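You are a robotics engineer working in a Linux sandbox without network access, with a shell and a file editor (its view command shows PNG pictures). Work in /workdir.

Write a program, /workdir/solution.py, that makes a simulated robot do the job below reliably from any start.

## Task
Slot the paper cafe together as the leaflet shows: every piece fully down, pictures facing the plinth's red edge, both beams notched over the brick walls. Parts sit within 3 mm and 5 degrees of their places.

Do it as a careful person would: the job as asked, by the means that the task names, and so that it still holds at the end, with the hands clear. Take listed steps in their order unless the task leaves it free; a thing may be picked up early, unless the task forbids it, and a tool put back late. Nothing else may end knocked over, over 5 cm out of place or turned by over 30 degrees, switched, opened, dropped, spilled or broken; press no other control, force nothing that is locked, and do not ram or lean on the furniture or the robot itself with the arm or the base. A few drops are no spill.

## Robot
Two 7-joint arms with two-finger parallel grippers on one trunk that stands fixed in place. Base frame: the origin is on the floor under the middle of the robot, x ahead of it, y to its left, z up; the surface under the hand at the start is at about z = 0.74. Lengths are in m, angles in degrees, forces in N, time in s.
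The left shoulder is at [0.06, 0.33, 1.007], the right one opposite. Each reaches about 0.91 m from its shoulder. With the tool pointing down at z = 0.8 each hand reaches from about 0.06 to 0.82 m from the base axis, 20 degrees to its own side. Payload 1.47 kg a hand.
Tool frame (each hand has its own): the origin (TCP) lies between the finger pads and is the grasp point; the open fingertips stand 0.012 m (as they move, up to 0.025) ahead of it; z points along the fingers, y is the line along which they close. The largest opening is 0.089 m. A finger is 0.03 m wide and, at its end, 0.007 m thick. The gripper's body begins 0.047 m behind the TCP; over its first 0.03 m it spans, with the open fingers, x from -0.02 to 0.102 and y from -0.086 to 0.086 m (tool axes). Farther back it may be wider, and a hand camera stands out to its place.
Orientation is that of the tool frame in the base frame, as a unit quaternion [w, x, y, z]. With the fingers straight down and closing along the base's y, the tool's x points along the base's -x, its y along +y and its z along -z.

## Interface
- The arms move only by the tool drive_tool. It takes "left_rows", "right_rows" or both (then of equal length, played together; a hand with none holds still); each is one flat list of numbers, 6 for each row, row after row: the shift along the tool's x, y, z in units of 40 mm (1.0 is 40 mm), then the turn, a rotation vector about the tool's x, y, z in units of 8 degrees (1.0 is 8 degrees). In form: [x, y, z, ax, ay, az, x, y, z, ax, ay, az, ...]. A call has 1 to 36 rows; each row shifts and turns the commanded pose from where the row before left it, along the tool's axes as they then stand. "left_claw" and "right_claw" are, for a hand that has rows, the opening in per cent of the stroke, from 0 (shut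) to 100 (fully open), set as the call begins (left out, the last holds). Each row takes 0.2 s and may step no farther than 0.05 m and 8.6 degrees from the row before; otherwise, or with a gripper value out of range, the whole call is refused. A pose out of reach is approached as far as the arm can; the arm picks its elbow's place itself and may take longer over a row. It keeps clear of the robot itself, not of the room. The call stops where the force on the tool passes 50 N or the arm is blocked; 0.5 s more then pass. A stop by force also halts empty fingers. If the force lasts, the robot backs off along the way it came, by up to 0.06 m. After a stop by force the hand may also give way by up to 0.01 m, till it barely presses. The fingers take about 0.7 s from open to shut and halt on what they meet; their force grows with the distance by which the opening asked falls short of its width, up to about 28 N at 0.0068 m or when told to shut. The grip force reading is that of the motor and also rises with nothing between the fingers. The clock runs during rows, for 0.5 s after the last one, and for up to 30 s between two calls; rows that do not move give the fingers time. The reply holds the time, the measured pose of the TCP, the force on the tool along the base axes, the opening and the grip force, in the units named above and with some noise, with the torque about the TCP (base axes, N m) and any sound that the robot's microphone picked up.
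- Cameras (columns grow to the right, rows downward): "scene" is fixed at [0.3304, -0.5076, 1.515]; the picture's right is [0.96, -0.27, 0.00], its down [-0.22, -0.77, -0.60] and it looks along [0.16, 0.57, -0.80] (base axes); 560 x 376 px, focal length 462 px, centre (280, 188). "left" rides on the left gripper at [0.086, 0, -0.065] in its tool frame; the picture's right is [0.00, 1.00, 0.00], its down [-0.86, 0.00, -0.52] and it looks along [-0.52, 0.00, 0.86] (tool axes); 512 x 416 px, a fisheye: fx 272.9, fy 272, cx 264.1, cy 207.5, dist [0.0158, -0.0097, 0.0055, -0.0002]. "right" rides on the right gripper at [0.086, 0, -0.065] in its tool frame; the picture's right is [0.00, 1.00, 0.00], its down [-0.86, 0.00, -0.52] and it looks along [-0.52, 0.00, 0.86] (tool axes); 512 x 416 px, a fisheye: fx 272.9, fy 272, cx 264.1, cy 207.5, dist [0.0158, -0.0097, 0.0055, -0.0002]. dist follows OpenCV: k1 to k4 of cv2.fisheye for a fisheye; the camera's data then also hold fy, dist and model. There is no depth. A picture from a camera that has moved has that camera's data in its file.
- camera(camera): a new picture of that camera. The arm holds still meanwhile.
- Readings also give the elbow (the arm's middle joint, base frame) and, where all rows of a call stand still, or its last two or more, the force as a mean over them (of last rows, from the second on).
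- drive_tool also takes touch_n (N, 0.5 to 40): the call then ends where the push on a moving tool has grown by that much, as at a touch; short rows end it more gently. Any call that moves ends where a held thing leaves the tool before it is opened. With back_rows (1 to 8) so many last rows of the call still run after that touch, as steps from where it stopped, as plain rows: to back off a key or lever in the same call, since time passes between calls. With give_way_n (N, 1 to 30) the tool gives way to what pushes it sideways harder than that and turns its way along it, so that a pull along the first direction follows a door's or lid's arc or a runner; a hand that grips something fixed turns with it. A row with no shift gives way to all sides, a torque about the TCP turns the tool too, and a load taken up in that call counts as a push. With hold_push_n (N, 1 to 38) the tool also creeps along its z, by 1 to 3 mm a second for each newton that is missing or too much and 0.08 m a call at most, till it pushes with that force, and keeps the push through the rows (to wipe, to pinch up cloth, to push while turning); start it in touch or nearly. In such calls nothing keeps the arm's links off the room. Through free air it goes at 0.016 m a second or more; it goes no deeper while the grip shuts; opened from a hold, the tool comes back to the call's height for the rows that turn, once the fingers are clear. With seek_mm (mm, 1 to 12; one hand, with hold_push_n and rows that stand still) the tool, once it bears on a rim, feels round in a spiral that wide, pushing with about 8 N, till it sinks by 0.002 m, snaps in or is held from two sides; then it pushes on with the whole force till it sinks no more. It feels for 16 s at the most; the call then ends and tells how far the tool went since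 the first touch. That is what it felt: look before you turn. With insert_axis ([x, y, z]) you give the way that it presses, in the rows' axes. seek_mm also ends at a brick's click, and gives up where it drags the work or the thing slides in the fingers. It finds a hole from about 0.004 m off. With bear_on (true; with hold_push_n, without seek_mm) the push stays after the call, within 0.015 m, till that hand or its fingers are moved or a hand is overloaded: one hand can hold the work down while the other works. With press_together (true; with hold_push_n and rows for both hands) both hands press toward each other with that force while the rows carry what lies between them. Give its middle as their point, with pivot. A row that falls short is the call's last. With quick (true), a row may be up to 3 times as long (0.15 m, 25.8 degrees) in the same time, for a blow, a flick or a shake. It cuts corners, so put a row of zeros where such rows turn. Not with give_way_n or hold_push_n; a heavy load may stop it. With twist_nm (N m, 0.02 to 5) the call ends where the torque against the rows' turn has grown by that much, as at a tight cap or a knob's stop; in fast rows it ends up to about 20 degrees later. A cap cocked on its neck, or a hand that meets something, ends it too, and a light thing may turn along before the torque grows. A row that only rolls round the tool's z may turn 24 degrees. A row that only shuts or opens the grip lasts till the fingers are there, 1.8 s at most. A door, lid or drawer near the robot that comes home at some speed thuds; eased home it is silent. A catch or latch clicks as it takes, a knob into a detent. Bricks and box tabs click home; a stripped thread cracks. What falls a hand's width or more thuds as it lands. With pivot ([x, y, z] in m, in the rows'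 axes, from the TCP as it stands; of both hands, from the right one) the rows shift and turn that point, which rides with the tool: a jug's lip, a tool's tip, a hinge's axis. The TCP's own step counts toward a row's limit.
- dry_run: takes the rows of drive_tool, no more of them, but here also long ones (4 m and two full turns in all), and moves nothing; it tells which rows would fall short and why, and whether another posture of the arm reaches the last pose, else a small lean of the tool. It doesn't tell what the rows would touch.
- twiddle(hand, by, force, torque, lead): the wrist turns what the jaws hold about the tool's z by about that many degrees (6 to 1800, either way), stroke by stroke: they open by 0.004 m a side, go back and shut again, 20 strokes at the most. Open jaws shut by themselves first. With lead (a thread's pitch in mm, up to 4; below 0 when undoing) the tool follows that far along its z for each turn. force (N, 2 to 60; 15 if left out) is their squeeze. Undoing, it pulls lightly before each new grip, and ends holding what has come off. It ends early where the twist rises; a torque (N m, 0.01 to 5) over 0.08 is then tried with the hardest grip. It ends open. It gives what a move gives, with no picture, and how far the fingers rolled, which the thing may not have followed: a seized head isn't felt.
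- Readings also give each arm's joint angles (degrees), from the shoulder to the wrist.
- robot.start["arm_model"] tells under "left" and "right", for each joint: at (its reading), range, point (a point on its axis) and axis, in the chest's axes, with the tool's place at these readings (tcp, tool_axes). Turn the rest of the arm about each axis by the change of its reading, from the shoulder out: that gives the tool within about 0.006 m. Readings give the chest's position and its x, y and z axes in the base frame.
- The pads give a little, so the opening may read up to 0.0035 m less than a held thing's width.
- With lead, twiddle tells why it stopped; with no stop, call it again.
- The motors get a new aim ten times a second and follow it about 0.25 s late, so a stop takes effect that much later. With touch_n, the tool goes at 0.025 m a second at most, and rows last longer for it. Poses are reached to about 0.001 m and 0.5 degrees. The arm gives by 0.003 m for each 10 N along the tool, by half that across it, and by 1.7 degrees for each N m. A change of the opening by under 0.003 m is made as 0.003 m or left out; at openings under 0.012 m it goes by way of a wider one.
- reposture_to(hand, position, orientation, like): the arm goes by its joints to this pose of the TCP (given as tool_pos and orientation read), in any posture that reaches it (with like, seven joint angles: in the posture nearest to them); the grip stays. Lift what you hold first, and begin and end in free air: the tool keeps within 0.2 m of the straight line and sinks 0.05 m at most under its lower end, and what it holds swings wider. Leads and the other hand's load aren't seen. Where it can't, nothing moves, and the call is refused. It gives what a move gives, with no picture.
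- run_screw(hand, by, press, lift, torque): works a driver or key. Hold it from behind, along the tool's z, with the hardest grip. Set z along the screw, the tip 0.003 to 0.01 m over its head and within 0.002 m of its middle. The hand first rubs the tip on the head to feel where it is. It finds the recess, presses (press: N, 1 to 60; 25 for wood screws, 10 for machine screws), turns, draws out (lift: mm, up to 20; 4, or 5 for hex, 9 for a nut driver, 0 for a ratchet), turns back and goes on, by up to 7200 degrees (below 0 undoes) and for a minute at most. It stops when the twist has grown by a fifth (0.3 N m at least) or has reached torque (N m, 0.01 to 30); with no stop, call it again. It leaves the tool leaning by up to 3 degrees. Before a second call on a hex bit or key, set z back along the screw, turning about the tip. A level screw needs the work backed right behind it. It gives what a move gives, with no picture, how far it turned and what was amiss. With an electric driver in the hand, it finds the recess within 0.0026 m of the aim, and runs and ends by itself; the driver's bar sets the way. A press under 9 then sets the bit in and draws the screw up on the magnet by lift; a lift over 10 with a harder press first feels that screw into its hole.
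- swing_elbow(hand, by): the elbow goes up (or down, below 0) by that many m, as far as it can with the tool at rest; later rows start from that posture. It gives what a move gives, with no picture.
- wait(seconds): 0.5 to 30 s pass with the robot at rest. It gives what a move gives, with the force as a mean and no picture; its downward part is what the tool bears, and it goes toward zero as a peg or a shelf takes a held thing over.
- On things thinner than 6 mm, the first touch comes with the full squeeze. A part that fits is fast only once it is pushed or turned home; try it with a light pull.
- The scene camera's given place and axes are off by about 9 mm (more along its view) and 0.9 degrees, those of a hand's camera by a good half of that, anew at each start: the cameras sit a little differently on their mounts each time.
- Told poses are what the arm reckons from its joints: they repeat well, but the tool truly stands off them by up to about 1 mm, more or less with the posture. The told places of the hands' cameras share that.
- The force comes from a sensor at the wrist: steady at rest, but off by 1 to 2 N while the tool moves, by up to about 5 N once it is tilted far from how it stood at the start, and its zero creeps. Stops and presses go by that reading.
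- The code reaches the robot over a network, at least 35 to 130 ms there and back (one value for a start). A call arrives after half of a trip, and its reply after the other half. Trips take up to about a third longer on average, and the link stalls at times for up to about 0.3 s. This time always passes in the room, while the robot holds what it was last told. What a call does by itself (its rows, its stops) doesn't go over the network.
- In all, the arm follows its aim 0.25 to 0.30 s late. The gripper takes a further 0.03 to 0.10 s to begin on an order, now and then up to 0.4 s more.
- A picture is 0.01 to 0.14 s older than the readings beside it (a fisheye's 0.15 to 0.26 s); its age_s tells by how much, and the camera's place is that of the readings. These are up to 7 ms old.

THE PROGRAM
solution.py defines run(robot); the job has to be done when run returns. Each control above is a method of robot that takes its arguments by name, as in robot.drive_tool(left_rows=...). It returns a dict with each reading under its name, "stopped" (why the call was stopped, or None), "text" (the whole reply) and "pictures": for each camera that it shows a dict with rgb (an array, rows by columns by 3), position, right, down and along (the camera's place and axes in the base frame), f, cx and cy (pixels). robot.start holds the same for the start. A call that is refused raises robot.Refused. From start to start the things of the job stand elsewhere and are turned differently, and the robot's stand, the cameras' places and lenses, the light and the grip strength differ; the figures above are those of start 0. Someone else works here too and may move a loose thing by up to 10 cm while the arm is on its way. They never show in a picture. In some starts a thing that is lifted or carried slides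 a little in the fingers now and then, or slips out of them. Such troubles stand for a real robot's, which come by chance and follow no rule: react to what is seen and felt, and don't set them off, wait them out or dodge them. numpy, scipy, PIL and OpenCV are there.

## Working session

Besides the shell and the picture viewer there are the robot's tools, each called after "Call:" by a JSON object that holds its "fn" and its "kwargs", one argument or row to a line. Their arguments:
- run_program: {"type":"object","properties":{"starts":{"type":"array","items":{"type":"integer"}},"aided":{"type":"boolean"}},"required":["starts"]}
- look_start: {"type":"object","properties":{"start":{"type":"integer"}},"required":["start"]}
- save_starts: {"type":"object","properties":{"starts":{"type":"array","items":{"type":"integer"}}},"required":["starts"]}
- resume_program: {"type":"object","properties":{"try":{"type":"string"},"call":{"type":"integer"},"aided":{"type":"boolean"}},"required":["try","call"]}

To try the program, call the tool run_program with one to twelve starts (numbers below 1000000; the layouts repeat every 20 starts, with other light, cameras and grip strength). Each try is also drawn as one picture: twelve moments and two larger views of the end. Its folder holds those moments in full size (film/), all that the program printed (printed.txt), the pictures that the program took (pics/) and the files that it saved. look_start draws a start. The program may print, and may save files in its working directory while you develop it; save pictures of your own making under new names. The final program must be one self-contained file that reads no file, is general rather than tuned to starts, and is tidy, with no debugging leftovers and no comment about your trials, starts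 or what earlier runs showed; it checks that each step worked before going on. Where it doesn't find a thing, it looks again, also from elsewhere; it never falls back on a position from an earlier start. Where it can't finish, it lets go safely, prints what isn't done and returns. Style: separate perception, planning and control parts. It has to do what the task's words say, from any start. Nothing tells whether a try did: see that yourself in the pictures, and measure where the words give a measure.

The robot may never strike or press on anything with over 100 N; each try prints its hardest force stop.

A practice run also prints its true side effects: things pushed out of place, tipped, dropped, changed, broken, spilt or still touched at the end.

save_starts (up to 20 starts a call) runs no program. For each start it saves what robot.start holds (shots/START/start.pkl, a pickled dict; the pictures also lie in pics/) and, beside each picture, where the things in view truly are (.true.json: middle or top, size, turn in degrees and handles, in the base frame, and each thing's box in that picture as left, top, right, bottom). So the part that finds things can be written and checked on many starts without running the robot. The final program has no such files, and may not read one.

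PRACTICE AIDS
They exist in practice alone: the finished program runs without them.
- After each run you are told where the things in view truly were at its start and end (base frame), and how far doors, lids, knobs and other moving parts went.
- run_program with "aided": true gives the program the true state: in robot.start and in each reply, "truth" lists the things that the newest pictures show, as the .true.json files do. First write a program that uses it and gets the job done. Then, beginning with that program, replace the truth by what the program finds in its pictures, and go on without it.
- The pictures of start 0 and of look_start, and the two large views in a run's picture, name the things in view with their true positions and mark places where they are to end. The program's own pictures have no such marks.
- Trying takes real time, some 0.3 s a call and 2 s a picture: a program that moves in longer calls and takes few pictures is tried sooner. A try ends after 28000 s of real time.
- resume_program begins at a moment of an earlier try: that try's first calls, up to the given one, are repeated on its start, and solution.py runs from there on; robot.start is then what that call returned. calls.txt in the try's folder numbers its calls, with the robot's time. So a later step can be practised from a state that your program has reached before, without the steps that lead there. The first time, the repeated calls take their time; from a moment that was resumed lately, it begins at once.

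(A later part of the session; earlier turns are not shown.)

```bash
cd /workdir; cat src/1_*; cat src/2_*
```

```text
"""Slots the paper cafe together with two arms.

Lengths are in mm and angles in degrees. A pose is a 4x4 matrix; most functions also take stacks of them.
Unless named otherwise, poses are in the kit's frame: the origin is the middle of the plinth's top,
x points away from the red edge and z points up. In a piece's own frame the origin is the middle of
its foot, x points to the right of its picture, y up the picture and z out of it.

Parts: geometry, the kit, perception, planning, control, the job.
"""
import itertools
from collections import namedtuple
from functools import partial
from operator import attrgetter

import cv2
import numpy as np
from numpy.linalg import inv, norm
from scipy.optimize import least_squares
from scipy.spatial.transform import Rotation

RANDOM = np.random.default_rng(0)


# ---------------------------------------------------------------------------------------------
# Geometry
# ---------------------------------------------------------------------------------------------

def vector(*parts):
    return np.stack(np.broadcast_arrays(*parts), -1).astype(float)


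def unit(v):
    return v / (norm(v, axis=-1, keepdims=True) + 1e-12)


def across(v, axis):
    return v - axis * (v * axis).sum(-1, keepdims=True)


def swing_to(start, end):
    """The rotation vector that turns one direction into others."""
    return unit(np.cross(start, end)) * np.degrees(np.arccos(np.clip(end @ start, -1, 1)))[..., None]


def frame(position=(0, 0, 0), turn=(0, 0, 0)):
    """Pose from a position and a rotation vector."""
    position, turn = np.broadcast_arrays(position, turn)
    pose = np.zeros(position.shape[:-1] + (4, 4))
    matrices = Rotation.from_rotvec(np.radians(turn).reshape(-1, 3)).as_matrix()
    pose[..., :3, :3] = matrices.reshape(position.shape[:-1] + (3, 3))
    pose[..., :3, 3] = position
    pose[..., 3, 3] = 1
    return pose


def shift(x=0, y=0, z=0):
    return frame(vector(x, y, z))


def spin(x=0, y=0, z=0):
    return frame(turn=vector(x, y, z))


def nudge(six):
    return frame(six[..., :3], six[..., 3:])


def six_of(pose):
    """Position and rotation vector of a pose: the inverse of nudge."""
    turn = Rotation.from_matrix(pose[..., :3, :3].reshape(-1, 3, 3)).as_rotvec(degrees=True)
    return np.concatenate([pose[..., :3, 3], turn.reshape(pose.shape[:-2] + (3,))], -1)


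def apart(a, b):
    """Distance and angle between poses."""
    six = six_of(inv(a) @ b)
    return norm(six[..., :3], axis=-1), norm(six[..., 3:], axis=-1)


def level(pose):
    """A small move without its lift and tilt."""
    return nudge(six_of(pose) * (1, 1, 0, 0, 0, 1))


def carry(pose, points):
    return np.asarray(points) @ np.swapaxes(pose[..., :3, :3], -1, -2) + pose[..., None, :3, 3]


def combinations(*values):
    return np.array(list(itertools.product(*values)), float).T


DOWN, UP = spin(y=180), np.array([0, 0, 1.0])
COMPASS = spin(z=np.arange(0, 360, 30))[:, :3, 0]

Solid = namedtuple('Solid', 'pose half paint', defaults=[None])


def box(x, y, z, paint=None):
    """Solid that spans three ranges. Its paint is a colour or a function of points in the solid."""
    low, high = np.sort([x, y, z], axis=1).T
    return Solid(frame((low + high) / 2), (high - low) / 2, paint)


def moved(pose, solids, grown=0):
    return [Solid(pose @ solid.pose, solid.half + grown, solid.paint) for solid in solids]


def gaps(poses, movers, obstacles, far=40):
    """Separation (pose, mover, obstacle) between boxes by their separating axes, capped at far."""
    a, half_a = poses[:, None] @ np.array([s.pose for s in movers]), np.array([s.half for s in movers])
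    b, half_b = np.array([s.pose for s in obstacles]), np.array([s.half for s in obstacles])
    extent_a = (abs(a[..., :3, :3]) @ half_a[:, :, None])[..., 0]
    extent_b = (abs(b[:, :3, :3]) @ half_b[:, :, None])[..., 0]
    between = a[:, :, None, :3, 3] - b[:, :3, 3]
    result = np.minimum((abs(between) - extent_a[:, :, None] - extent_b).max(-1), far)
    n, i, j = np.nonzero(result < far)
    axes_a, axes_b = np.swapaxes(a[n, i, :3, :3], 1, 2), np.swapaxes(b[j, :3, :3], 1, 2)
    crossed = np.cross(axes_a[:, :, None], axes_b[:, None]).reshape(-1, 9, 3)
    crossed = np.where(norm(crossed, axis=-1, keepdims=True) > 1e-3, unit(crossed), axes_a[:, :1])
    axes = np.concatenate([axes_a, axes_b, crossed], 1)
    spans = (abs(axes @ between[n, i, j, :, None]) - abs(axes @ a[n, i, :3, :3]) @ half_a[i, :, None]
             - abs(axes @ b[j, :3, :3]) @ half_b[j, :, None])
    result[n, i, j] = np.minimum(spans.max((1, 2)), far)
    return result


def strike(solid, origins, rays):
    """Where rays enter a solid: the distance (infinite for a miss) and the point in the solid's frame."""
    axes = solid.pose[:3, :3]
    start, along = (origins - solid.pose[:3, 3]) @ axes, rays @ axes + 1e-9
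    middle, spread = -start / along, solid.half / abs(along)
    enter, leave = (middle - spread).max(-1), (middle + spread).min(-1)
    return np.where((enter < leave) & (enter > 0), enter, np.inf), start + enter[..., None] * along


# ---------------------------------------------------------------------------------------------
# The kit: what the pieces look like, where the leaflet puts them, and the board that holds them
# ---------------------------------------------------------------------------------------------

WHITE, GREY, BLACK, CREAM = (176, 168, 151), (146, 146, 141), (38, 36, 33), (172, 155, 116)
RED, PINK, PLUM, YELLOW, ORANGE = (140, 45, 41), (172, 98, 108), (140, 66, 82), (172, 135, 41), (135, 62, 38)
GREEN, TEAL, BLUE, SKY = (62, 99, 50), (40, 90, 82), (52, 71, 110), (122, 146, 158)
BROWN, TAN, UMBER, BRICK = (92, 55, 38), (118, 82, 46), (56, 40, 32), (140, 68, 36)
KRAFT, MAT, TILE, SAND = (160, 132, 90), (51, 67, 84), (198, 184, 154), (152, 126, 84)

THICKNESS, TAB_DEPTH, NOTCH_DEPTH, SQUARE = 3, 12, 10, 15
LEAN = 3  # the most that a slot or a rail lets a piece lean
BOARD_TOP, TABLE_TOP = -16, -27
RAILS = [(x, side * 222, 98) for x in (-110, -45, 30, 120) for side in (1, -1)] + [(127, 0, 80)]
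STANDING = spin(z=-90) @ spin(x=90)


def rect(colour, left, right, bottom, top):
    return colour, [(left, bottom), (right, bottom), (right, top), (left, top)]


def oval(colour, x, y, across, up=None):
    angles = np.radians(np.arange(0, 360, 15))
    return colour, vector(x + across * np.cos(angles), y + (up or across) * np.sin(angles))


def mug(colour, x, y):
    return colour, [(x - 4.5, y), (x + 4.5, y), (x + 3.4, y + 1.5), (x + 4.4, y + 9.5), (x - 4.4, y + 9.5),
                    (x - 3.4, y + 1.5)]


def mirrored(points):
    return [(-x, y) for x, y in points]


def symmetric(right_half):
    return right_half + mirrored(right_half[::-1])


def notch(x, mouth, floor):
    lead = (mouth + floor) / 2
    return [(x + 4.5, mouth), (x + 2, lead), (x + 2, floor), (x - 2, floor), (x - 2, lead), (x - 4.5, mouth)]


class Artwork:
    """A cutout's outline and print as a picture, and weighted samples of it for matching."""
    SCALE = 4

    def __init__(self, tab, outline, shapes, both_sides=False):
        self.tab, self.both_sides = tab, both_sides
        self.width, self.height = 2 * max(abs(x) for x, _ in outline), max(y for _, y in outline)
        if tab:
            outline = [(1.5 - tab / 2, 0), (tab / 2 - 1.5, 0), (tab / 2, 2), (tab / 2, TAB_DEPTH), *outline,
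                       (-tab / 2, TAB_DEPTH), (-tab / 2, 2)]
        size = int(self.height * self.SCALE) + 1, int(self.width * self.SCALE) + 1
        self.picture, self.mask = np.full(size + (3,), WHITE, np.uint8), np.zeros(size, np.uint8)
        for canvas, layers in ((self.picture, shapes), (self.mask, [(1, outline)])):
            for colour, points in layers:
                corners = np.round(np.add(points, (self.width / 2, 0)) * self.SCALE).astype(np.int32)
                cv2.fillPoly(canvas, [corners], colour)
        rows, columns = np.nonzero(self.mask)
        self.points = vector(columns / self.SCALE - self.width / 2, rows / self.SCALE, 0)
        self.centre, self.balance = shift(y=self.height / 2), self.points.mean(0, keepdims=True)
        faces = (-THICKNESS / 2, THICKNESS / 2)
        self.solids = [box((-self.width / 2, self.width / 2), (TAB_DEPTH * bool(tab), self.height), faces)]
        if tab:
            self.solids.append(box((-tab / 2, tab / 2), (0, TAB_DEPTH), faces))
        self.drawn = box((-self.width / 2, self.width / 2), (0, self.height), faces, self.paint)
        self.rough, self.fine = self.swatch(140, 2.0, 0, 0), self.swatch(1300, 0.6, 3, 1.5)
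        contour = cv2.findContours(self.mask, cv2.RETR_EXTERNAL, cv2.CHAIN_APPROX_NONE)[0][0][::6, 0] / self.SCALE
        self.outline = vector(contour[:, 0] - self.width / 2, contour[:, 1], 0)
        ahead = np.roll(contour, -1, 0) - np.roll(contour, 1, 0)
        self.outward = np.degrees(np.arctan2(ahead[:, 0], -ahead[:, 1]))
        self.rim = np.r_[self.outline[::len(contour) // 36], self.rough.points[::8]]

    def paint(self, points):
        rows, columns = ((points[:, 1::-1] + (self.height / 2, self.width / 2)) * self.SCALE).astype(int).T
        printed = (abs(points[:, 2]) if self.both_sides else points[:, 2]) > THICKNESS / 2 - 0.01
        colours = np.where(printed[:, None], self.picture[rows, columns], KRAFT)
        return np.where(self.mask[rows, columns, None], colours, np.nan)

    def swatch(self, count, blur, edge_bias, margin):
        """Samples that crowd round the print's edges. Those in the margin lie just outside the cutout."""
        pad = round(margin * self.SCALE)
        mask, picture = np.pad(self.mask, pad), np.pad(self.picture, ((pad, pad), (pad, pad), (0, 0)), 'edge')
        picture = cv2.GaussianBlur(np.float32(picture), (0, 0), blur * self.SCALE)
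        contrast = cv2.morphologyEx(mask * (picture.mean(-1) + 100), cv2.MORPH_GRADIENT, np.ones((7, 7)))
        rows, columns = np.nonzero(cv2.dilate(mask, np.ones((2 * pad + 1, 2 * pad + 1))))
        odds = np.cumsum(1 + edge_bias * np.minimum(contrast[rows, columns] / 60, 1))
        chosen = np.searchsorted(odds, (np.arange(count) + RANDOM.random(count)) * odds[-1] / count)
        rows, columns = rows[chosen], columns[chosen]
        front = picture[rows, columns]
        back = front if self.both_sides else np.broadcast_to(KRAFT, front.shape)
        points = vector(columns - pad, rows - pad, 0) / self.SCALE - (self.width / 2, 0, 0)
        return Swatch(points, np.float32([back, front]), mask[rows, columns] > 0, THICKNESS / 2, blur > 1)


Swatch = namedtuple('Swatch', 'points colours inside relief soft')


def chair(colour, facing):
    turned = list if facing > 0 else mirrored
    outline = [(12.3, 12), (12.6, 35), (3, 36), (-2, 40), (-2.2, 54), (-12.3, 54), (-12.3, 12)]
    bars = [(-11, -3, 37, 52.7), (-11, -7.8, 12, 37), (7.8, 10.8, 12, 29), (-11, 12, 28.3, 34), (-8, 8, 17.8, 20.2)]
    return Artwork(16, turned(outline)[::facing], [(colour, turned(rect(colour, *bar)[1])) for bar in bars]
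                   + [rect(BROWN, -3.5, 3.5, 12, 13.2)])


def brick_wall():
    courses = [(row, 12 + 8 * row) for row in range(13)]
    return Artwork(80, symmetric([(60, 12), (60, 112), *notch(40, 112, 102)]), [
        rect(CREAM, -60, 60, 12, 112),
        *(rect(BRICK, x + 0.6, x + 15.4, y + 0.4, y + 7.2) for row, y in courses
          for x in range(-64 - row % 2 * 8, 64, 16)),
        rect(WHITE, -22.2, 22.2, 37.5, 74), oval(WHITE, 0, 74, 22.2), rect(SKY, -20.2, 20.2, 39.5, 74),
        oval(SKY, 0, 74, 20.2), rect(WHITE, -0.8, 0.8, 39, 95), rect(WHITE, -21, 21, 65.8, 67.4)], True)


def cafe_pieces():
    """The pieces in the leaflet's order, each with its place on the plinth."""
    beam = [*notch(80, 0, NOTCH_DEPTH)[::-1], (91, 0), (91, 27)]
    flags = (RED, YELLOW, TEAL, PINK, RED, YELLOW, RED, PINK, TEAL, YELLOW, RED)
    blooms = ((-13.2, 33), (-4.4, 35), (4.6, 32), (13, 33.8))
    espresso = Artwork(34, symmetric([(25.5, 12), (25.5, 61), (19.5, 66), (18.5, 72)]), [
        rect(RED, -24.4, 24.4, 12, 61.6), rect(GREY, -20, 20, 47.6, 58.6), rect(BLACK, -17, 17, 18, 44),
        rect(GREY, -20, 20, 14.6, 18), oval(WHITE, 0, 53.2, 3.7),
        *(oval(BLACK, x, 53.2, 2.2) for x in (-14, -8, 8, 14)), *(mug(WHITE, x, 18.6) for x in (-9, 8.4)),
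        *(rect(GREY, x - 4.4, x + 4.4, 36.4, 44) for x in (-8.7, 8.7)),
        *(mug(YELLOW, x, 61.6) for x in (-14, -1, 12))])
    dresser = Artwork(40, symmetric([(26.5, 12), (26.5, 79)]), [
        rect(BROWN, -25.3, 25.3, 12, 77.4), rect(CREAM, -21, 21, 56.4, 73), rect(CREAM, -21, 21, 37.4, 54),
        rect(TAN, -21, -1.8, 14.6, 33.4), rect(TAN, 1.8, 21, 14.6, 33.4),
        mug(RED, -14, 56.6), mug(TEAL, 0, 56.6), mug(PINK, 13.4, 56.6),
        *(rect(UMBER, x - 4.4, x + 4.4, 37.4, 48.4) for x in (-13.5, 0.4, 13.4))])
    counter = Artwork(56, [(38, 12), (38, 34), (40, 36), (40, 41), (33, 44), (31.5, 53.5), (11, 53.5), (9, 45),
                           (2, 42), (-5, 44), (-9, 52), (-18, 59), (-27, 53), (-32, 44), (-40, 41), (-40, 36),
                           (-38, 34), (-38, 12)], [
        oval(GREY, -18.3, 40, 12, 15), rect(PINK, -26.4, -10, 41, 48), rect(GREY, 11.8, 31.2, 40, 52),
        rect(BLACK, 14.6, 28.2, 47, 50.4), rect(TEAL, -36.7, 36.7, 12, 36), rect(BROWN, -39.4, 39.4, 36, 40)])
    plant = Artwork(14.5, symmetric([(11, 12), (13.8, 30), (12, 37), (15.5, 52), (15, 58), (6, 61), (1, 65)]), [
        (GREEN, symmetric([(4.5, 31), (10, 39), (14, 49), (14.3, 56), (9, 56), (7, 59.5), (3, 59), (1, 63.5)])),
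        (ORANGE, symmetric([(9.5, 12), (11, 28), (12.3, 28), (12.3, 31.5)]))])
    table = Artwork(20, symmetric([(14.5, 12), (18.5, 19), (16.5, 39), (13, 43), (12.5, 49.5)]), [
        rect(BLACK, -13, 13, 11.6, 14), rect(BLACK, -1.7, 1.7, 14, 19), (YELLOW, symmetric([(17.2, 19), (15.5, 38)])),
        *(oval(CREAM, x, y, 1.1) for x in (-10.2, -3.4, 3.4, 10.2) for y in (24, 32)),
        rect(UMBER, -11.5, -2.5, 47, 48), rect(UMBER, 2.5, 11.5, 47, 48)])
    flowers = Artwork(28, symmetric([(19.5, 12), (19.5, 35), (17, 38.7), (4, 40)]), [
        *(oval(GREEN, x, 25.8, 4.8, 4.2) for x, _ in blooms), rect(PLUM, -18, 18, 12, 23),
        *(oval(PINK, x, y, 4.4) for x, y in blooms), *(oval(YELLOW, x, y, 1.4) for x, y in blooms)])
    chalkboard = Artwork(22, symmetric([(15.5, 12), (12, 48.5)]), [
        (BROWN, symmetric([(14.3, 12), (11, 47)])), (BLACK, symmetric([(14, 14), (11.2, 44.5)])),
        mug(WHITE, -0.7, 30.5), *(rect(GREY, -8.2, x, y, y + 1.2) for x, y in ((6, 17), (4.4, 21), (3.4, 25)))])
    striped = Artwork(100, symmetric([(74, 12), (74, 112)]), [
        *(rect(CREAM, x, x + 4.8, 40, 112) for x in range(-75, 75, 10)), rect(TAN, -74, 74, 12, 40),
        *(rect(colour, x - size, x + size, 97 - size, 93 + size) for x in (-44, 44)
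          for colour, size in ((UMBER, 13), (WHITE, 11.2))),
        rect(TEAL, -50.5, -40, 88.5, 100.5), rect(RED, 37.5, 48, 88.5, 100.5),
        oval(UMBER, 0, 96, 10), oval(WHITE, 0, 96, 8.4)])
    bunting = Artwork(0, symmetric(beam), [
        rect(SKY, -91, 91, 0, 27),
        *((colour, [(x - 6, 23.2), (x + 6, 23.2), (x, 6)]) for colour, x in zip(flags, range(-70, 71, 14)))], True)
    awning = Artwork(0, symmetric(beam + [(28.5, 27), (22, 33), (12, 36.8), (4, 38)]), [
        *(rect(RED, x, x + 9.8, 0, 27) for x in range(-95, 95, 20)), oval(UMBER, 0, 22, 29, 15)])
    bricks, tabbed, notched = brick_wall(), -TAB_DEPTH, 100 - 2 * NOTCH_DEPTH
    return [Piece(name, art, frame((x, y, z), (0, 0, yaw)) @ STANDING) for name, art, x, y, z, yaw in (
        ('espresso machine', espresso, 36, 36, tabbed, 0), ('dresser', dresser, 36, -34, tabbed, 0),
        ('pot plant', plant, 9, -52, tabbed, 0), ('counter', counter, 9, 20, tabbed, 0),
        ('blue chair', chair(BLUE, -1), -19, -37, tabbed, 0), ('round table', table, -19, -2, tabbed, 0),
        ('red chair', chair(RED, 1), -19, 33, tabbed, 0),
        ('flower box', flowers, -52, 50, tabbed, 0), ('chalkboard', chalkboard, -52, -54, tabbed, 0),
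        ('striped wall', striped, 64, 0, tabbed, 0),
        ('left brick wall', bricks, 0, 80, tabbed, 90), ('right brick wall', bricks, 0, -80, tabbed, -90),
        ('bunting beam', bunting, 40, 0, notched, 0), ('awning beam', awning, -40, 0, notched, 0))]


class Piece:
    """A cutout: its seat, its pose (None while that is unknown) and where it was last known to be."""

    def __init__(self, name, art, seat):
        self.name, self.art, self.seat = name, art, seat
        self.seats = [seat, seat @ spin(y=180)] if art.both_sides else [seat]
        self.depth = TAB_DEPTH if art.tab else 2 * NOTCH_DEPTH
        self.slot = moved(seat, [box((-art.tab / 2, art.tab / 2), (0, TAB_DEPTH + 2), (-2, 2))])[0]
        self.pose, self.last_pose, self.attempts, self.failed_grasps = None, seat, 0, []

    def lose(self, pose):
        self.pose, self.last_pose = None, pose

    def middle(self, pose):
        return (pose @ self.art.centre)[:3, 3]

    def nearest_seat(self):
        return min(self.seats, key=lambda seat: apart(seat, self.pose)[1])

    def near_seat(self, pose, distance, angle):
        """Whether, at a pose, both ends of its foot are so near their places and it is turned by less than the angle."""
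        if pose is None:
            return False
        ends = shift(np.array([-0.5, 0.5]) * self.art.width)
        off, turned = apart(np.array(self.seats)[:, None] @ ends, pose @ ends)
        return ((off < distance) & (turned < angle)).all(-1).any()

    def in_slot(self):
        return self.near_seat(self.pose, 7, 9)

    def seated(self):
        """Fully down in its place. The lean that a slot then allows is within the job's limits."""
        return self.near_seat(self.pose, 2.2, 4.5)

    def in_rail(self):
        x, y, z = self.pose[:3, 3]
        standing = self.pose[2, 1] > 0.98 and abs(self.pose[0, 2]) > 0.98 and abs(z - BOARD_TOP) < 3
        return standing and any(abs(x - rail_x) < 5 and abs(y - rail_y) < half for rail_x, rail_y, half in RAILS)

    def upright(self):
        """Its pose without the slight lean and turn that the play of a rail or a slot allows."""
        normal, rim = self.pose[:3, 2], carry(self.pose, self.art.rim)
        swing = swing_to(normal, max(COMPASS[::3], key=normal.dot))
        foot = rim[rim[:, 2] < rim[:, 2].min() + 1].mean(0)
        return frame(foot, swing * (norm(swing) < 9)) @ frame(-foot) @ self.pose


def kit_solids(pieces):
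    """The plinth, the board with its rails and brackets, and the table."""
    def floor(points):
        light = np.floor(points[:, :2] / SQUARE).sum(-1, keepdims=True) % 2 == 0
        colours = np.where(points[:, :1] < -66, RED, np.where(light, TILE, SAND))
        colours[points[:, 2] < 7.99] = UMBER
        colours[distance_to([piece.slot for piece in pieces], points * (1, 1, 0)) < 0] = BLACK
        return colours

    solids = [box((-75, 75), (-92, 92), (BOARD_TOP, 0), floor),
              box((-140, 150), (-325, 325), (BOARD_TOP - 1, BOARD_TOP), MAT),
              box((-145, 155), (-330, 330), (TABLE_TOP, BOARD_TOP - 0.1), KRAFT)]
    for (x, y, half), side in itertools.product(RAILS, (1, -1)):
        solids.append(box((x + 2 * side, x + 8 * side), (y - half, y + half), (BOARD_TOP, -5), KRAFT))
    for x, y in itertools.product((1, -1), (1, -1)):
        solids.append(box((58 * x, 81 * x), (75 * y, 98 * y), (BOARD_TOP, -8), KRAFT))
    return solids


TABLE = box((-600, 600), (-700, 700), (TABLE_TOP - 40, TABLE_TOP))
LEAFLET = box((235, 600), (-400, 400), (TABLE_TOP, 250))
```

```bash
cd /workdir; cat src/3_*
```

```text
# ---------------------------------------------------------------------------------------------
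# Perception: pictures are compared with a model of the scene
# ---------------------------------------------------------------------------------------------

OPPONENT = np.float32([[1 / 3, 1, 0.5], [1 / 3, -1, 0.5], [1 / 3, 0, -1]])
PIECE_TOLERANCE, SCENE_TOLERANCE = np.float32([0.24, 0.14, 0.14]), np.float32([0.25, 0.07, 0.08])
SHADE, HUE_LIMIT = np.float32([1, -0.1, -0.05]), 0.06


def tones(rgb):
    """Log brightness and two log hues, so that light and shade only add a constant."""
    return np.log(np.asarray(rgb, np.float32) + 40) @ OPPONENT


def mismatch(difference, tolerance):
    """From 0 for equal tones to 1 for unrelated ones."""
    squared = np.square(difference) @ tolerance ** -2
    return squared / (squared + 1)


class View:
    """A picture with its lens, the camera's pose, and what is known to lie before that camera."""

    def __init__(self, picture):
        self.rgb = np.asarray(picture['rgb'], np.float32)
        self.focal = np.float32([picture['f'], picture.get('fy', picture['f'])])
        self.centre = np.float32([picture['cx'], picture['cy']])
        self.fisheye = picture.get('model') == 'fisheye'
        self.distortion = np.float32([*picture['dist'][::-1], 1]) if self.fisheye else None
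        axes = Rotation.from_matrix(np.column_stack([picture[key] for key in ('right', 'down', 'along')]))
        self.told = frame(np.multiply(picture['position'], 1000), axes.as_rotvec(degrees=True))
        self.pose, self.hands = self.told, []
        self.tones = [tones(cv2.GaussianBlur(self.rgb, (0, 0), blur)) for blur in (0.5, 2.2)]
        self.lit = self.tones[1][..., 0] > np.log(42)
        self.depth = np.float32(1e5) * self.lit
        self.novelty = np.full(self.depth.shape, 0.7, np.float32)

    def pixels(self, points):
        """Projects points that are given in the camera's frame."""
        radius = np.hypot(points[..., 0], points[..., 1]) + 1e-6
        if self.fisheye:
            angle = np.arctan2(radius, points[..., 2])
            scale = angle * np.polyval(self.distortion, angle * angle) / radius
        else:
            scale = 1 / np.maximum(points[..., 2], 1e-3)
        return points[..., :2] * scale[..., None] * self.focal + self.centre

    def rays(self, pixels):
        """Directions, in the fisheye camera's frame, of pixels."""
        plane = (pixels - self.centre) / self.focal
        radius = angle = norm(plane, axis=-1, keepdims=True) + 1e-9
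        for _ in range(3):
            angle = radius / np.polyval(self.distortion, angle * angle)
        return np.concatenate([plane / radius * np.sin(angle), np.cos(angle)], -1)

    def expect(self, scenery):
        """Draws the known scene to learn what it hides and which pixels it does not explain."""
        height, width = self.depth.shape
        rays = self.rays(vector(*np.meshgrid(range(width), range(height)))).reshape(-1, 3) @ self.pose[:3, :3].T
        depth, colours, faces, upward = render([TABLE, *scenery, *self.hands], self.pose[:3, 3], rays)
        seen, expected, known = self.tones[0].reshape(-1, 3), tones(colours), np.isfinite(colours[:, 0])
        cast = np.median((seen - expected)[known & upward], 0) if (known & upward).sum() > 1000 else 0
        self.tones = [image - np.float32(cast) for image in self.tones]
        seen = self.tones[0].reshape(-1, 3)
        for face in np.unique(faces[known & ~upward]):
            pixels = np.nonzero(faces == face)[0]
            expected[pixels] += np.clip(np.median(seen[pixels] - expected[pixels], 0), (-1, -0.1, -0.1), (0.2, 0.2, 0.2))
        spots = self.pose[:3, 3] + depth[:, None] * rays
        table = ~known & (abs(spots - (0, 0, TABLE_TOP)) < (210, 400, 0.1)).all(-1)
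        expected[~known] = np.median(seen[table], 0) if table.any() else tones(WHITE)
        seen, expected = self.tones[0], expected.reshape(height, width, 3)
        shadowed = tones(0.55 * np.maximum(np.exp(expected @ inv(OPPONENT)) - 40, 0))
        low, high = cv2.erode(expected, np.ones((5, 5))), cv2.dilate(expected, np.ones((5, 5)))
        depth_of_shadow = np.clip((low - seen)[..., :1] / np.maximum((expected - shadowed)[..., :1], 0.01), 0, 1)
        seen = seen + depth_of_shadow * (expected - shadowed)
        excess = seen - np.clip(seen, low - np.float32([0.03, 0.03, 0.03]), high + np.float32([0.05, 0.03, 0.03]))
        contrast = cv2.morphologyEx(self.tones[0][..., 0], cv2.MORPH_GRADIENT, np.ones((7, 7)))
        edges = ((high - low)[..., 0] > 0.2) & (cv2.erode(known.reshape(height, width) * 1.0, np.ones((5, 5))) > 0)
        missing = np.clip(1 - 3 * contrast / np.clip((high - low)[..., 0], 1e-3, 0.4), 0, 1) * edges
        self.novelty = np.maximum(mismatch(excess, SCENE_TOLERANCE), missing)
        chequer = (abs(spots - (4, 0, 0)) < (66, 87, 0.01)).all(-1)
        landmarks = edges.ravel() & ~chequer & (abs(spots[:, :2]) < (90, 130)).all(-1)
        self.misfit = self.novelty.ravel()[landmarks].sum() / (landmarks.sum() + 500)
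        self.depth = np.float32(depth.reshape(height, width)) * self.lit
        self.familiar = (known | table).reshape(height, width)


def lookup(image, pixels, how=cv2.INTER_LINEAR):
    return cv2.remap(image, np.ascontiguousarray(pixels, np.float32), None, how)


def render(solids, origin, rays):
    """For each ray: how far it goes, the colour (NaN if unpainted) and number of the face it meets,
    and whether that face looks up."""
    depth, colours = np.full(len(rays), 1e6), np.full((len(rays), 3), np.nan)
    faces, upward = np.zeros(len(rays), int), np.zeros(len(rays), bool)
    for number, solid in enumerate(solids):
        towards = solid.pose[:3, 3] - origin
        beyond = towards @ towards - solid.half @ solid.half
        near = np.nonzero(rays @ towards > (np.sqrt(beyond) if beyond > 0 else -np.inf))[0]
        distance, points = strike(solid, origin, rays[near])
        hit = distance < depth[near]
        near, distance, points = near[hit], distance[hit], points[hit]
        paint = np.nan if solid.paint is None else solid.paint
        if callable(paint):
            paint = paint(points * 0.9999)
            hit = np.isfinite(paint[:, 0])
            near, distance, points, paint = near[hit], distance[hit], points[hit], paint[hit]
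        axis = (abs(points) - solid.half).argmax(-1)
        depth[near], colours[near], faces[near] = distance, paint, 3 * number + axis
        upward[near] = abs(solid.pose[2, axis]) > 0.9
    return depth, colours, faces, upward


def overlay(swatch, poses, view):
    """Lays a swatch over a picture at each pose. For each sample: its pixel, its share of the picture (a full
    view from 200 mm counts as one), its tones, and by how much the pixel's tones differ, shade aside."""
    seen = inv(view.pose) @ poses
    facing = -(seen[:, :3, 2] * seen[:, :3, 3]).sum(-1)
    spots = carry(np.float32(seen @ shift(z=np.sign(facing) * swatch.relief)), np.float32(swatch.points))
    pixels, distance = view.pixels(spots), np.sqrt(np.square(spots) @ np.ones(3, np.float32))
    area = np.float32(abs(facing)[:, None] / len(swatch.points)) / distance * (200 / np.maximum(distance, 150)) ** 2
    area *= lookup(view.depth, pixels, cv2.INTER_NEAREST) > distance - 1.5
    expected = tones(swatch.colours)[(facing > 0).astype(int)]
    difference = lookup(view.tones[swatch.soft], pixels) - expected
    inner = (area * swatch.inside)[:, None]
    shade = inner @ difference / (inner.sum(-1, keepdims=True) + 1e-9)
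    light = shade[..., :1] * SHADE
    return pixels, area, expected, difference - light - np.clip(shade - light, -HUE_LIMIT, HUE_LIMIT)


def weigh(swatch, poses, views, presumption=0):
    """For each pose: by how much the swatch explains the pixels it covers better than the known scene does,
    and stands out from those around it. A presumption that the thing is there discounts the known scene."""
    gain = np.zeros(len(poses))
    for view, first in itertools.product(views, range(0, len(poses), 400)):
        pixels, area, _, difference = overlay(swatch, poses[first:first + 400], view)
        wrong, novelty = mismatch(difference, PIECE_TOLERANCE), np.maximum(lookup(view.novelty, pixels), presumption)
        gain[first:first + 400] += (area * np.where(swatch.inside, novelty - wrong, wrong - 0.55)).sum(-1)
    return gain


class Sighting(namedtuple('Sighting', 'pose gain cover likeness')):
    """A fitted pose. Cover tells how much of the thing shows, likeness how well that agrees with its model."""

    def sure(self, least_cover=0.06, least_likeness=0.58):
        return self.likeness > least_likeness and self.gain > 0.06 * self.cover and self.cover > least_cover


def likeness(area, inside, expected, difference):
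    """A print is judged by its correlation with the picture, a plain face by its evenness and its outline."""
    inner, outer = (area * part / (area @ part + 1e-9) for part in (inside, ~inside))
    drawn = (expected - inner @ expected) / PIECE_TOLERANCE
    seen, wrong = drawn + difference / PIECE_TOLERANCE, mismatch(difference, PIECE_TOLERANCE)
    shared, pattern, scatter = (inner @ (a * b).sum(-1) for a, b in ((drawn, seen), (drawn, drawn), (seen, seen)))
    return shared / np.sqrt(pattern * scatter) if pattern > 0.3 else 0.35 + (outer - inner) @ wrong


def sighting(swatch, pose, views, gain):
    overlays = [[part[0] for part in overlay(swatch, pose[None], view)[1:]] for view in views]
    cover = np.array([area @ swatch.inside for area, _, _ in overlays]) + 1e-9
    alike = [likeness(area, swatch.inside, *rest) for area, *rest in overlays]
    return Sighting(pose, gain, cover.sum(), np.average(alike, weights=cover))


def climb(score, poses, spread, pivot, rounds, brood, keep):
    """Improves the best few poses by ever smaller random steps about a pivot. Returns them, best first."""
    scores = score(poses)
    best = np.argsort(-scores)[:keep]
    poses, scores = poses[best], scores[best]
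    rows = np.arange(len(poses))
    for scale in np.geomspace(1, 0.1, rounds):
        steps = RANDOM.normal(size=(len(poses), brood, 6)) * spread * scale
        trials = poses[:, None] @ pivot @ nudge(steps * (RANDOM.random(steps.shape) < 0.7)) @ inv(pivot)
        tried = score(trials.reshape(-1, 4, 4)).reshape(len(poses), brood)
        winners = tried.argmax(1)
        better = tried[rows, winners] > scores
        poses[better], scores[better] = trials[rows, winners][better], tried[rows, winners][better]
    return poses[np.argsort(-scores)]


def distance_to(solids, points):
    """Distance of points from the nearest solid, negative inside it."""
    nearest = np.full(points.shape[:-1], 50, np.float32)
    for solid in solids:
        beyond = abs(carry(np.float32(inv(solid.pose)), points)) - np.float32(solid.half)
        nearest = np.minimum(nearest, np.maximum(np.maximum(beyond[..., 0], beyond[..., 1]), beyond[..., 2]))
    return nearest


class Matcher:
    """Scores poses of one cutout in some views, less a penalty for those that it can hardly be in."""

    def __init__(self, art, views, penalty, presumption):
        self.art, self.views, self.penalty, self.presumption = art, views, penalty, presumption

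    def score(self, swatch, poses):
        return weigh(swatch, poses, self.views, self.presumption) - len(self.views) * self.penalty(poses)

    def rough(self, poses):
        return self.score(self.art.rough, poses)

    def fine(self, poses):
        return self.score(self.art.fine, poses)

    def polish(self, poses, freedom, pivot):
        """The best of some roughly right poses, fitted closely along the free axes."""
        spread = np.array([1, 1, 1, 2, 2, 1.5]) * (np.asarray(freedom) > 0)
        poses = climb(self.fine, poses, 1.5 * spread, pivot, 8, 16, 4)
        poses = climb(self.fine, poses, 0.7 * spread, pivot, 12, 30, 1)
        return sighting(self.art.fine, poses[0], self.views, self.fine(poses)[0])


def find_near(art, views, guesses, doubt, pivot=np.eye(4), slack=1):
    """Doubt tells how far the guesses may be off along and about each axis of the pivot, slack times that at most."""
    guesses, doubt = np.reshape(guesses, (-1, 4, 4)), np.array(doubt)
    to_first = inv(guesses[0] @ pivot)
    spanned = six_of(to_first @ guesses @ pivot)

    def out_of_bounds(poses):
        offsets = six_of(to_first @ poses @ pivot)
        excess = np.maximum(spanned.min(0) - offsets, offsets - spanned.max(0)) - slack * doubt - 0.2
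        return 0.1 * np.maximum(excess, 0).sum(-1)

    matcher = Matcher(art, views, out_of_bounds, 0.6)
    steps = nudge(RANDOM.uniform(-1, 1, (800 // len(guesses), 1, 6)) * doubt)
    poses = (guesses @ pivot @ steps @ inv(pivot)).reshape(-1, 4, 4)
    poses = climb(matcher.rough, poses, np.minimum(doubt / 2, 4), pivot, 6, 16, 12)
    return matcher.polish(np.concatenate([guesses, poses]), doubt, pivot)


def find_in_rails(art, views, taken):
    """The cutout stands in a rail, beside the solids that are already taken."""
    def overleaning(poses):
        return 0.1 * np.maximum(np.degrees(abs(poses[:, 2, 2])) - LEAN - 1, 0)

    places = np.array([shift(x, y + along, BOARD_TOP) @ STANDING for x, y, half in RAILS
                       for along in np.arange(-half, half, 3)])
    places = places[distance_to(taken, carry(places, art.rough.points)).min(-1) > 0]
    matcher, freedom = Matcher(art, views, overleaning, 0.6), np.array([2, 0, 0, 2, 0, 0])
    return matcher.polish(climb(matcher.rough, places, freedom, np.eye(4), 4, 10, 24), freedom, np.eye(4))


def unrest(art, poses, supports, slots):
    """How far poses are from resting on the supports, or in a slot, without sinking in or toppling."""
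    points = carry(np.float32(poses), np.float32(art.rim))
    distance, lowered = distance_to(supports, points), distance_to(supports, points - np.float32(2 * UP))
    in_slot = distance_to(slots, points) < 1
    distance[in_slot], lowered[in_slot] = THICKNESS / 2, 0
    clear, sunk = np.maximum(distance - 2.5, 0), np.clip(1.2 - distance, 0, 3).mean(-1)
    afloat = (clear + 5 * np.maximum(lowered - distance + 1, 0)).min(-1)
    spread = (points - carry(poses, art.balance)) @ np.float32(COMPASS.T)
    toppling = -(spread - 6 * clear[..., None]).max(1).min(-1) * ~in_slot.any(-1)
    return 0.15 * sunk + 0.008 * np.minimum(afloat, 20) + 0.003 * np.clip(toppling - 3, 0, 30)


def find_anywhere(art, views, supports, slots, around, radius, hint):
    """The cutout may lie in any pose within the radius of a place. The hint is a pose that is worth trying."""
    matcher = Matcher(art, views, lambda poses: unrest(art, poses, supports, slots), 0)
    centre, size = art.centre, max(art.width, art.height)
    middles = likely_spots(views, around, radius, size, 9000)
    poses = frame(middles, Rotation.random(len(middles), RANDOM).as_rotvec(degrees=True))
    heading, flip, *slope = RANDOM.uniform((0, 0, -12, -12), (360, 2, 12, 12), (len(middles) // 3, 4)).T
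    poses[::3] = frame(middles[::3], vector(*slope, 0)) @ spin(z=heading) @ spin(y=180 * np.floor(flip))
    poses[1::3] = frame(middles[1::3], vector(*slope, 0)) @ spin(z=heading) @ STANDING
    spread = np.array([size / 10 + 3, size / 10 + 3, 4, 12, 12, 12])
    poses = climb(matcher.rough, poses @ inv(centre), spread, centre, 8, 8, 240)
    poses = distinct(climb(matcher.rough, poses, spread / 2, centre, 8, 16, 60), centre, 6)
    flip, roll = combinations((0, 180), range(0, 360, 90))
    poses = np.array([*poses, hint])[:, None] @ centre @ spin(y=flip) @ spin(z=roll) @ inv(centre)
    poses = distinct(climb(matcher.rough, poses.reshape(-1, 4, 4), spread * 0.6, centre, 14, 16, 56), centre, 6)
    return max((matcher.polish(pose[None], np.ones(6), centre) for pose in [*poses, hint]), key=attrgetter('gain'))


def likely_spots(views, around, radius, size, count):
    """Random spots, most of them where every view shows something unexplained."""
    steps = np.arange(-radius, radius, 4.0)
    x, y, z = np.meshgrid(around[0] + steps, around[1] + steps, np.arange(TABLE_TOP, 115, 4.0), indexing='ij')
    spots = vector(x, y, z).reshape(len(steps), -1, 3)
    votes = np.zeros(spots.shape[:2])
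    for view in views:
        seen = carry(inv(view.pose), spots)
        pixels = view.pixels(seen)
        in_sight = lookup(view.depth, pixels, cv2.INTER_NEAREST) > norm(seen, axis=-1)
        votes += in_sight * (lookup(cv2.GaussianBlur(view.novelty, (0, 0), size / 12), pixels) - 0.1)
    odds = np.maximum(votes.ravel(), 1e-3) ** 4
    return spots.reshape(-1, 3)[RANDOM.choice(len(odds), count, p=odds / odds.sum())]


def distinct(poses, centre, count):
    kept = [poses[0]]
    for pose in poses:
        distance, angle = apart(np.array(kept) @ centre, pose @ centre)
        if len(kept) < count and ((distance > 8) | (angle > 25)).all():
            kept.append(pose)
    return np.array(kept)


def kit_swatch(solids):
    """Samples of the bare kit as it looks from above, smoothed so that the chequer does not show."""
    x, y = np.meshgrid(np.arange(-140, 151, 2.0), np.arange(-326, 327, 2.0))
    spots = vector(x, y, -1e5).reshape(-1, 3)
    depth, colours, _, _ = render(solids, np.array([0, 0, 1e5]), unit(spots))
    spots = unit(spots) * depth[:, None] + (0, 0, 1e5)
    colours = cv2.GaussianBlur(colours.reshape(x.shape + (3,)), (0, 0), 1.5).reshape(-1, 3)
    odds = np.where((abs(spots[:, :2]) < (90, 107)).all(-1), 4.0, 1.0)
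    chosen = RANDOM.choice(len(spots), 700, p=odds / odds.sum())
    return Swatch(spots[chosen], np.float32([colours[chosen]] * 2), np.ones(len(chosen), bool), 0, True)


def find_kit(swatch, views, guess, reach, turn):
    """The kit's pose within reach and turn of a guess, in the frame that the views are given in."""
    count = int(np.clip(reach * reach * turn / 400, 300, 30000))
    poses = guess @ nudge(RANDOM.uniform(-1, 1, (count, 6)) * (reach, reach, 0, 0, 0, turn))
    sparse = swatch._replace(points=swatch.points[:150], colours=swatch.colours[:, :150], inside=swatch.inside[:150])
    for samples, spread, effort in ((sparse, (15, 15, 0, 0, 0, 6), (6, 12, 80)), (swatch, (6, 6, 3, 0, 0, 2), (12, 20, 5))):
        poses = climb(lambda tried: weigh(samples, tried, views), poses, np.array(spread), np.eye(4), *effort)
    return sighting(swatch, poses[0], views, weigh(swatch, poses[:1], views)[0])


def chequer_corners(view, kit, reach):
    """The chequer's corners (on the plinth, in the picture) within reach of where the kit's pose puts them."""
    grain, half, slack = 0.4, 11, int(reach / 0.4)
    signs = np.sign(np.arange(-half, half + 1, dtype=np.float32))
    template = cv2.GaussianBlur(np.outer(signs, signs), (0, 0), 1.5)
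    steps = np.arange(-half - slack, half + slack + 1) * grain
    patch, to_camera = vector(*np.meshgrid(steps, steps, indexing='ij'), 0), inv(view.pose) @ kit
    grey, corners, found = view.rgb.mean(-1), [], []
    for i, j in itertools.product(range(-4, 5), range(-5, 6)):
        corner = vector(i, j, 0) * SQUARE
        scores = cv2.matchTemplate(lookup(grey, view.pixels(carry(to_camera, patch + corner))),
                                   template * (-1) ** (i + j), cv2.TM_CCOEFF_NORMED)
        a, b = np.unravel_index(scores.argmax(), scores.shape)
        if scores[a, b] > 0.88 and 0 < min(a, b) and max(a, b) < 2 * slack:
            offset = vector(a + summit(*scores[a - 1:a + 2, b]), b + summit(*scores[a, b - 1:b + 2]), slack)
            corners.append(corner)
            found.append(corner + (offset - slack) * grain)
    return np.reshape(corners, (-1, 3)), view.pixels(carry(to_camera, np.reshape(found, (-1, 3))))


def summit(before, middle, after):
    return 0.5 * (before - after) / (before - 2 * middle + after - 1e-9)


def fit_plinth(view, kit, doubt, reach):
    """The kit's pose refined on the chequer's corners, or None if too few of them show."""
    for slack in (reach, 1.6):
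        corners, pixels = chequer_corners(view, kit, slack)
        if len(corners) < 8:
            return None

        def residuals(steps):
            errors = view.pixels(carry(inv(view.pose) @ kit @ nudge(steps * doubt), corners)) - pixels
            return np.r_[errors.ravel() / 0.2, steps]

        fit = least_squares(residuals, np.zeros(6), loss='soft_l1')
        kit = kit @ nudge(fit.x * doubt)
    return kit if np.median(abs(fit.fun)) < 1.5 else None


def calibrate(mount, kit, sightings):
    """A camera's pose on its hand and the kit's pose, from tool poses and the kit as seen at each."""
    def solution(x):
        return mount @ nudge(x[:6]), kit @ nudge(np.r_[x[6:9], 0, 0, x[9]])

    def residuals(x):
        camera, plinth = solution(x)
        errors = six_of(np.array([inv(plinth) @ tool @ camera @ seen for tool, seen in sightings]))
        return np.r_[(errors / (0.25, 0.25, 0.25, 0.15, 0.15, 0.08)).ravel(), x[:6] / (6, 6, 6, 0.7, 0.7, 0.7)]

    return solution(least_squares(residuals, np.zeros(10), loss='soft_l1', f_scale=2).x)
```

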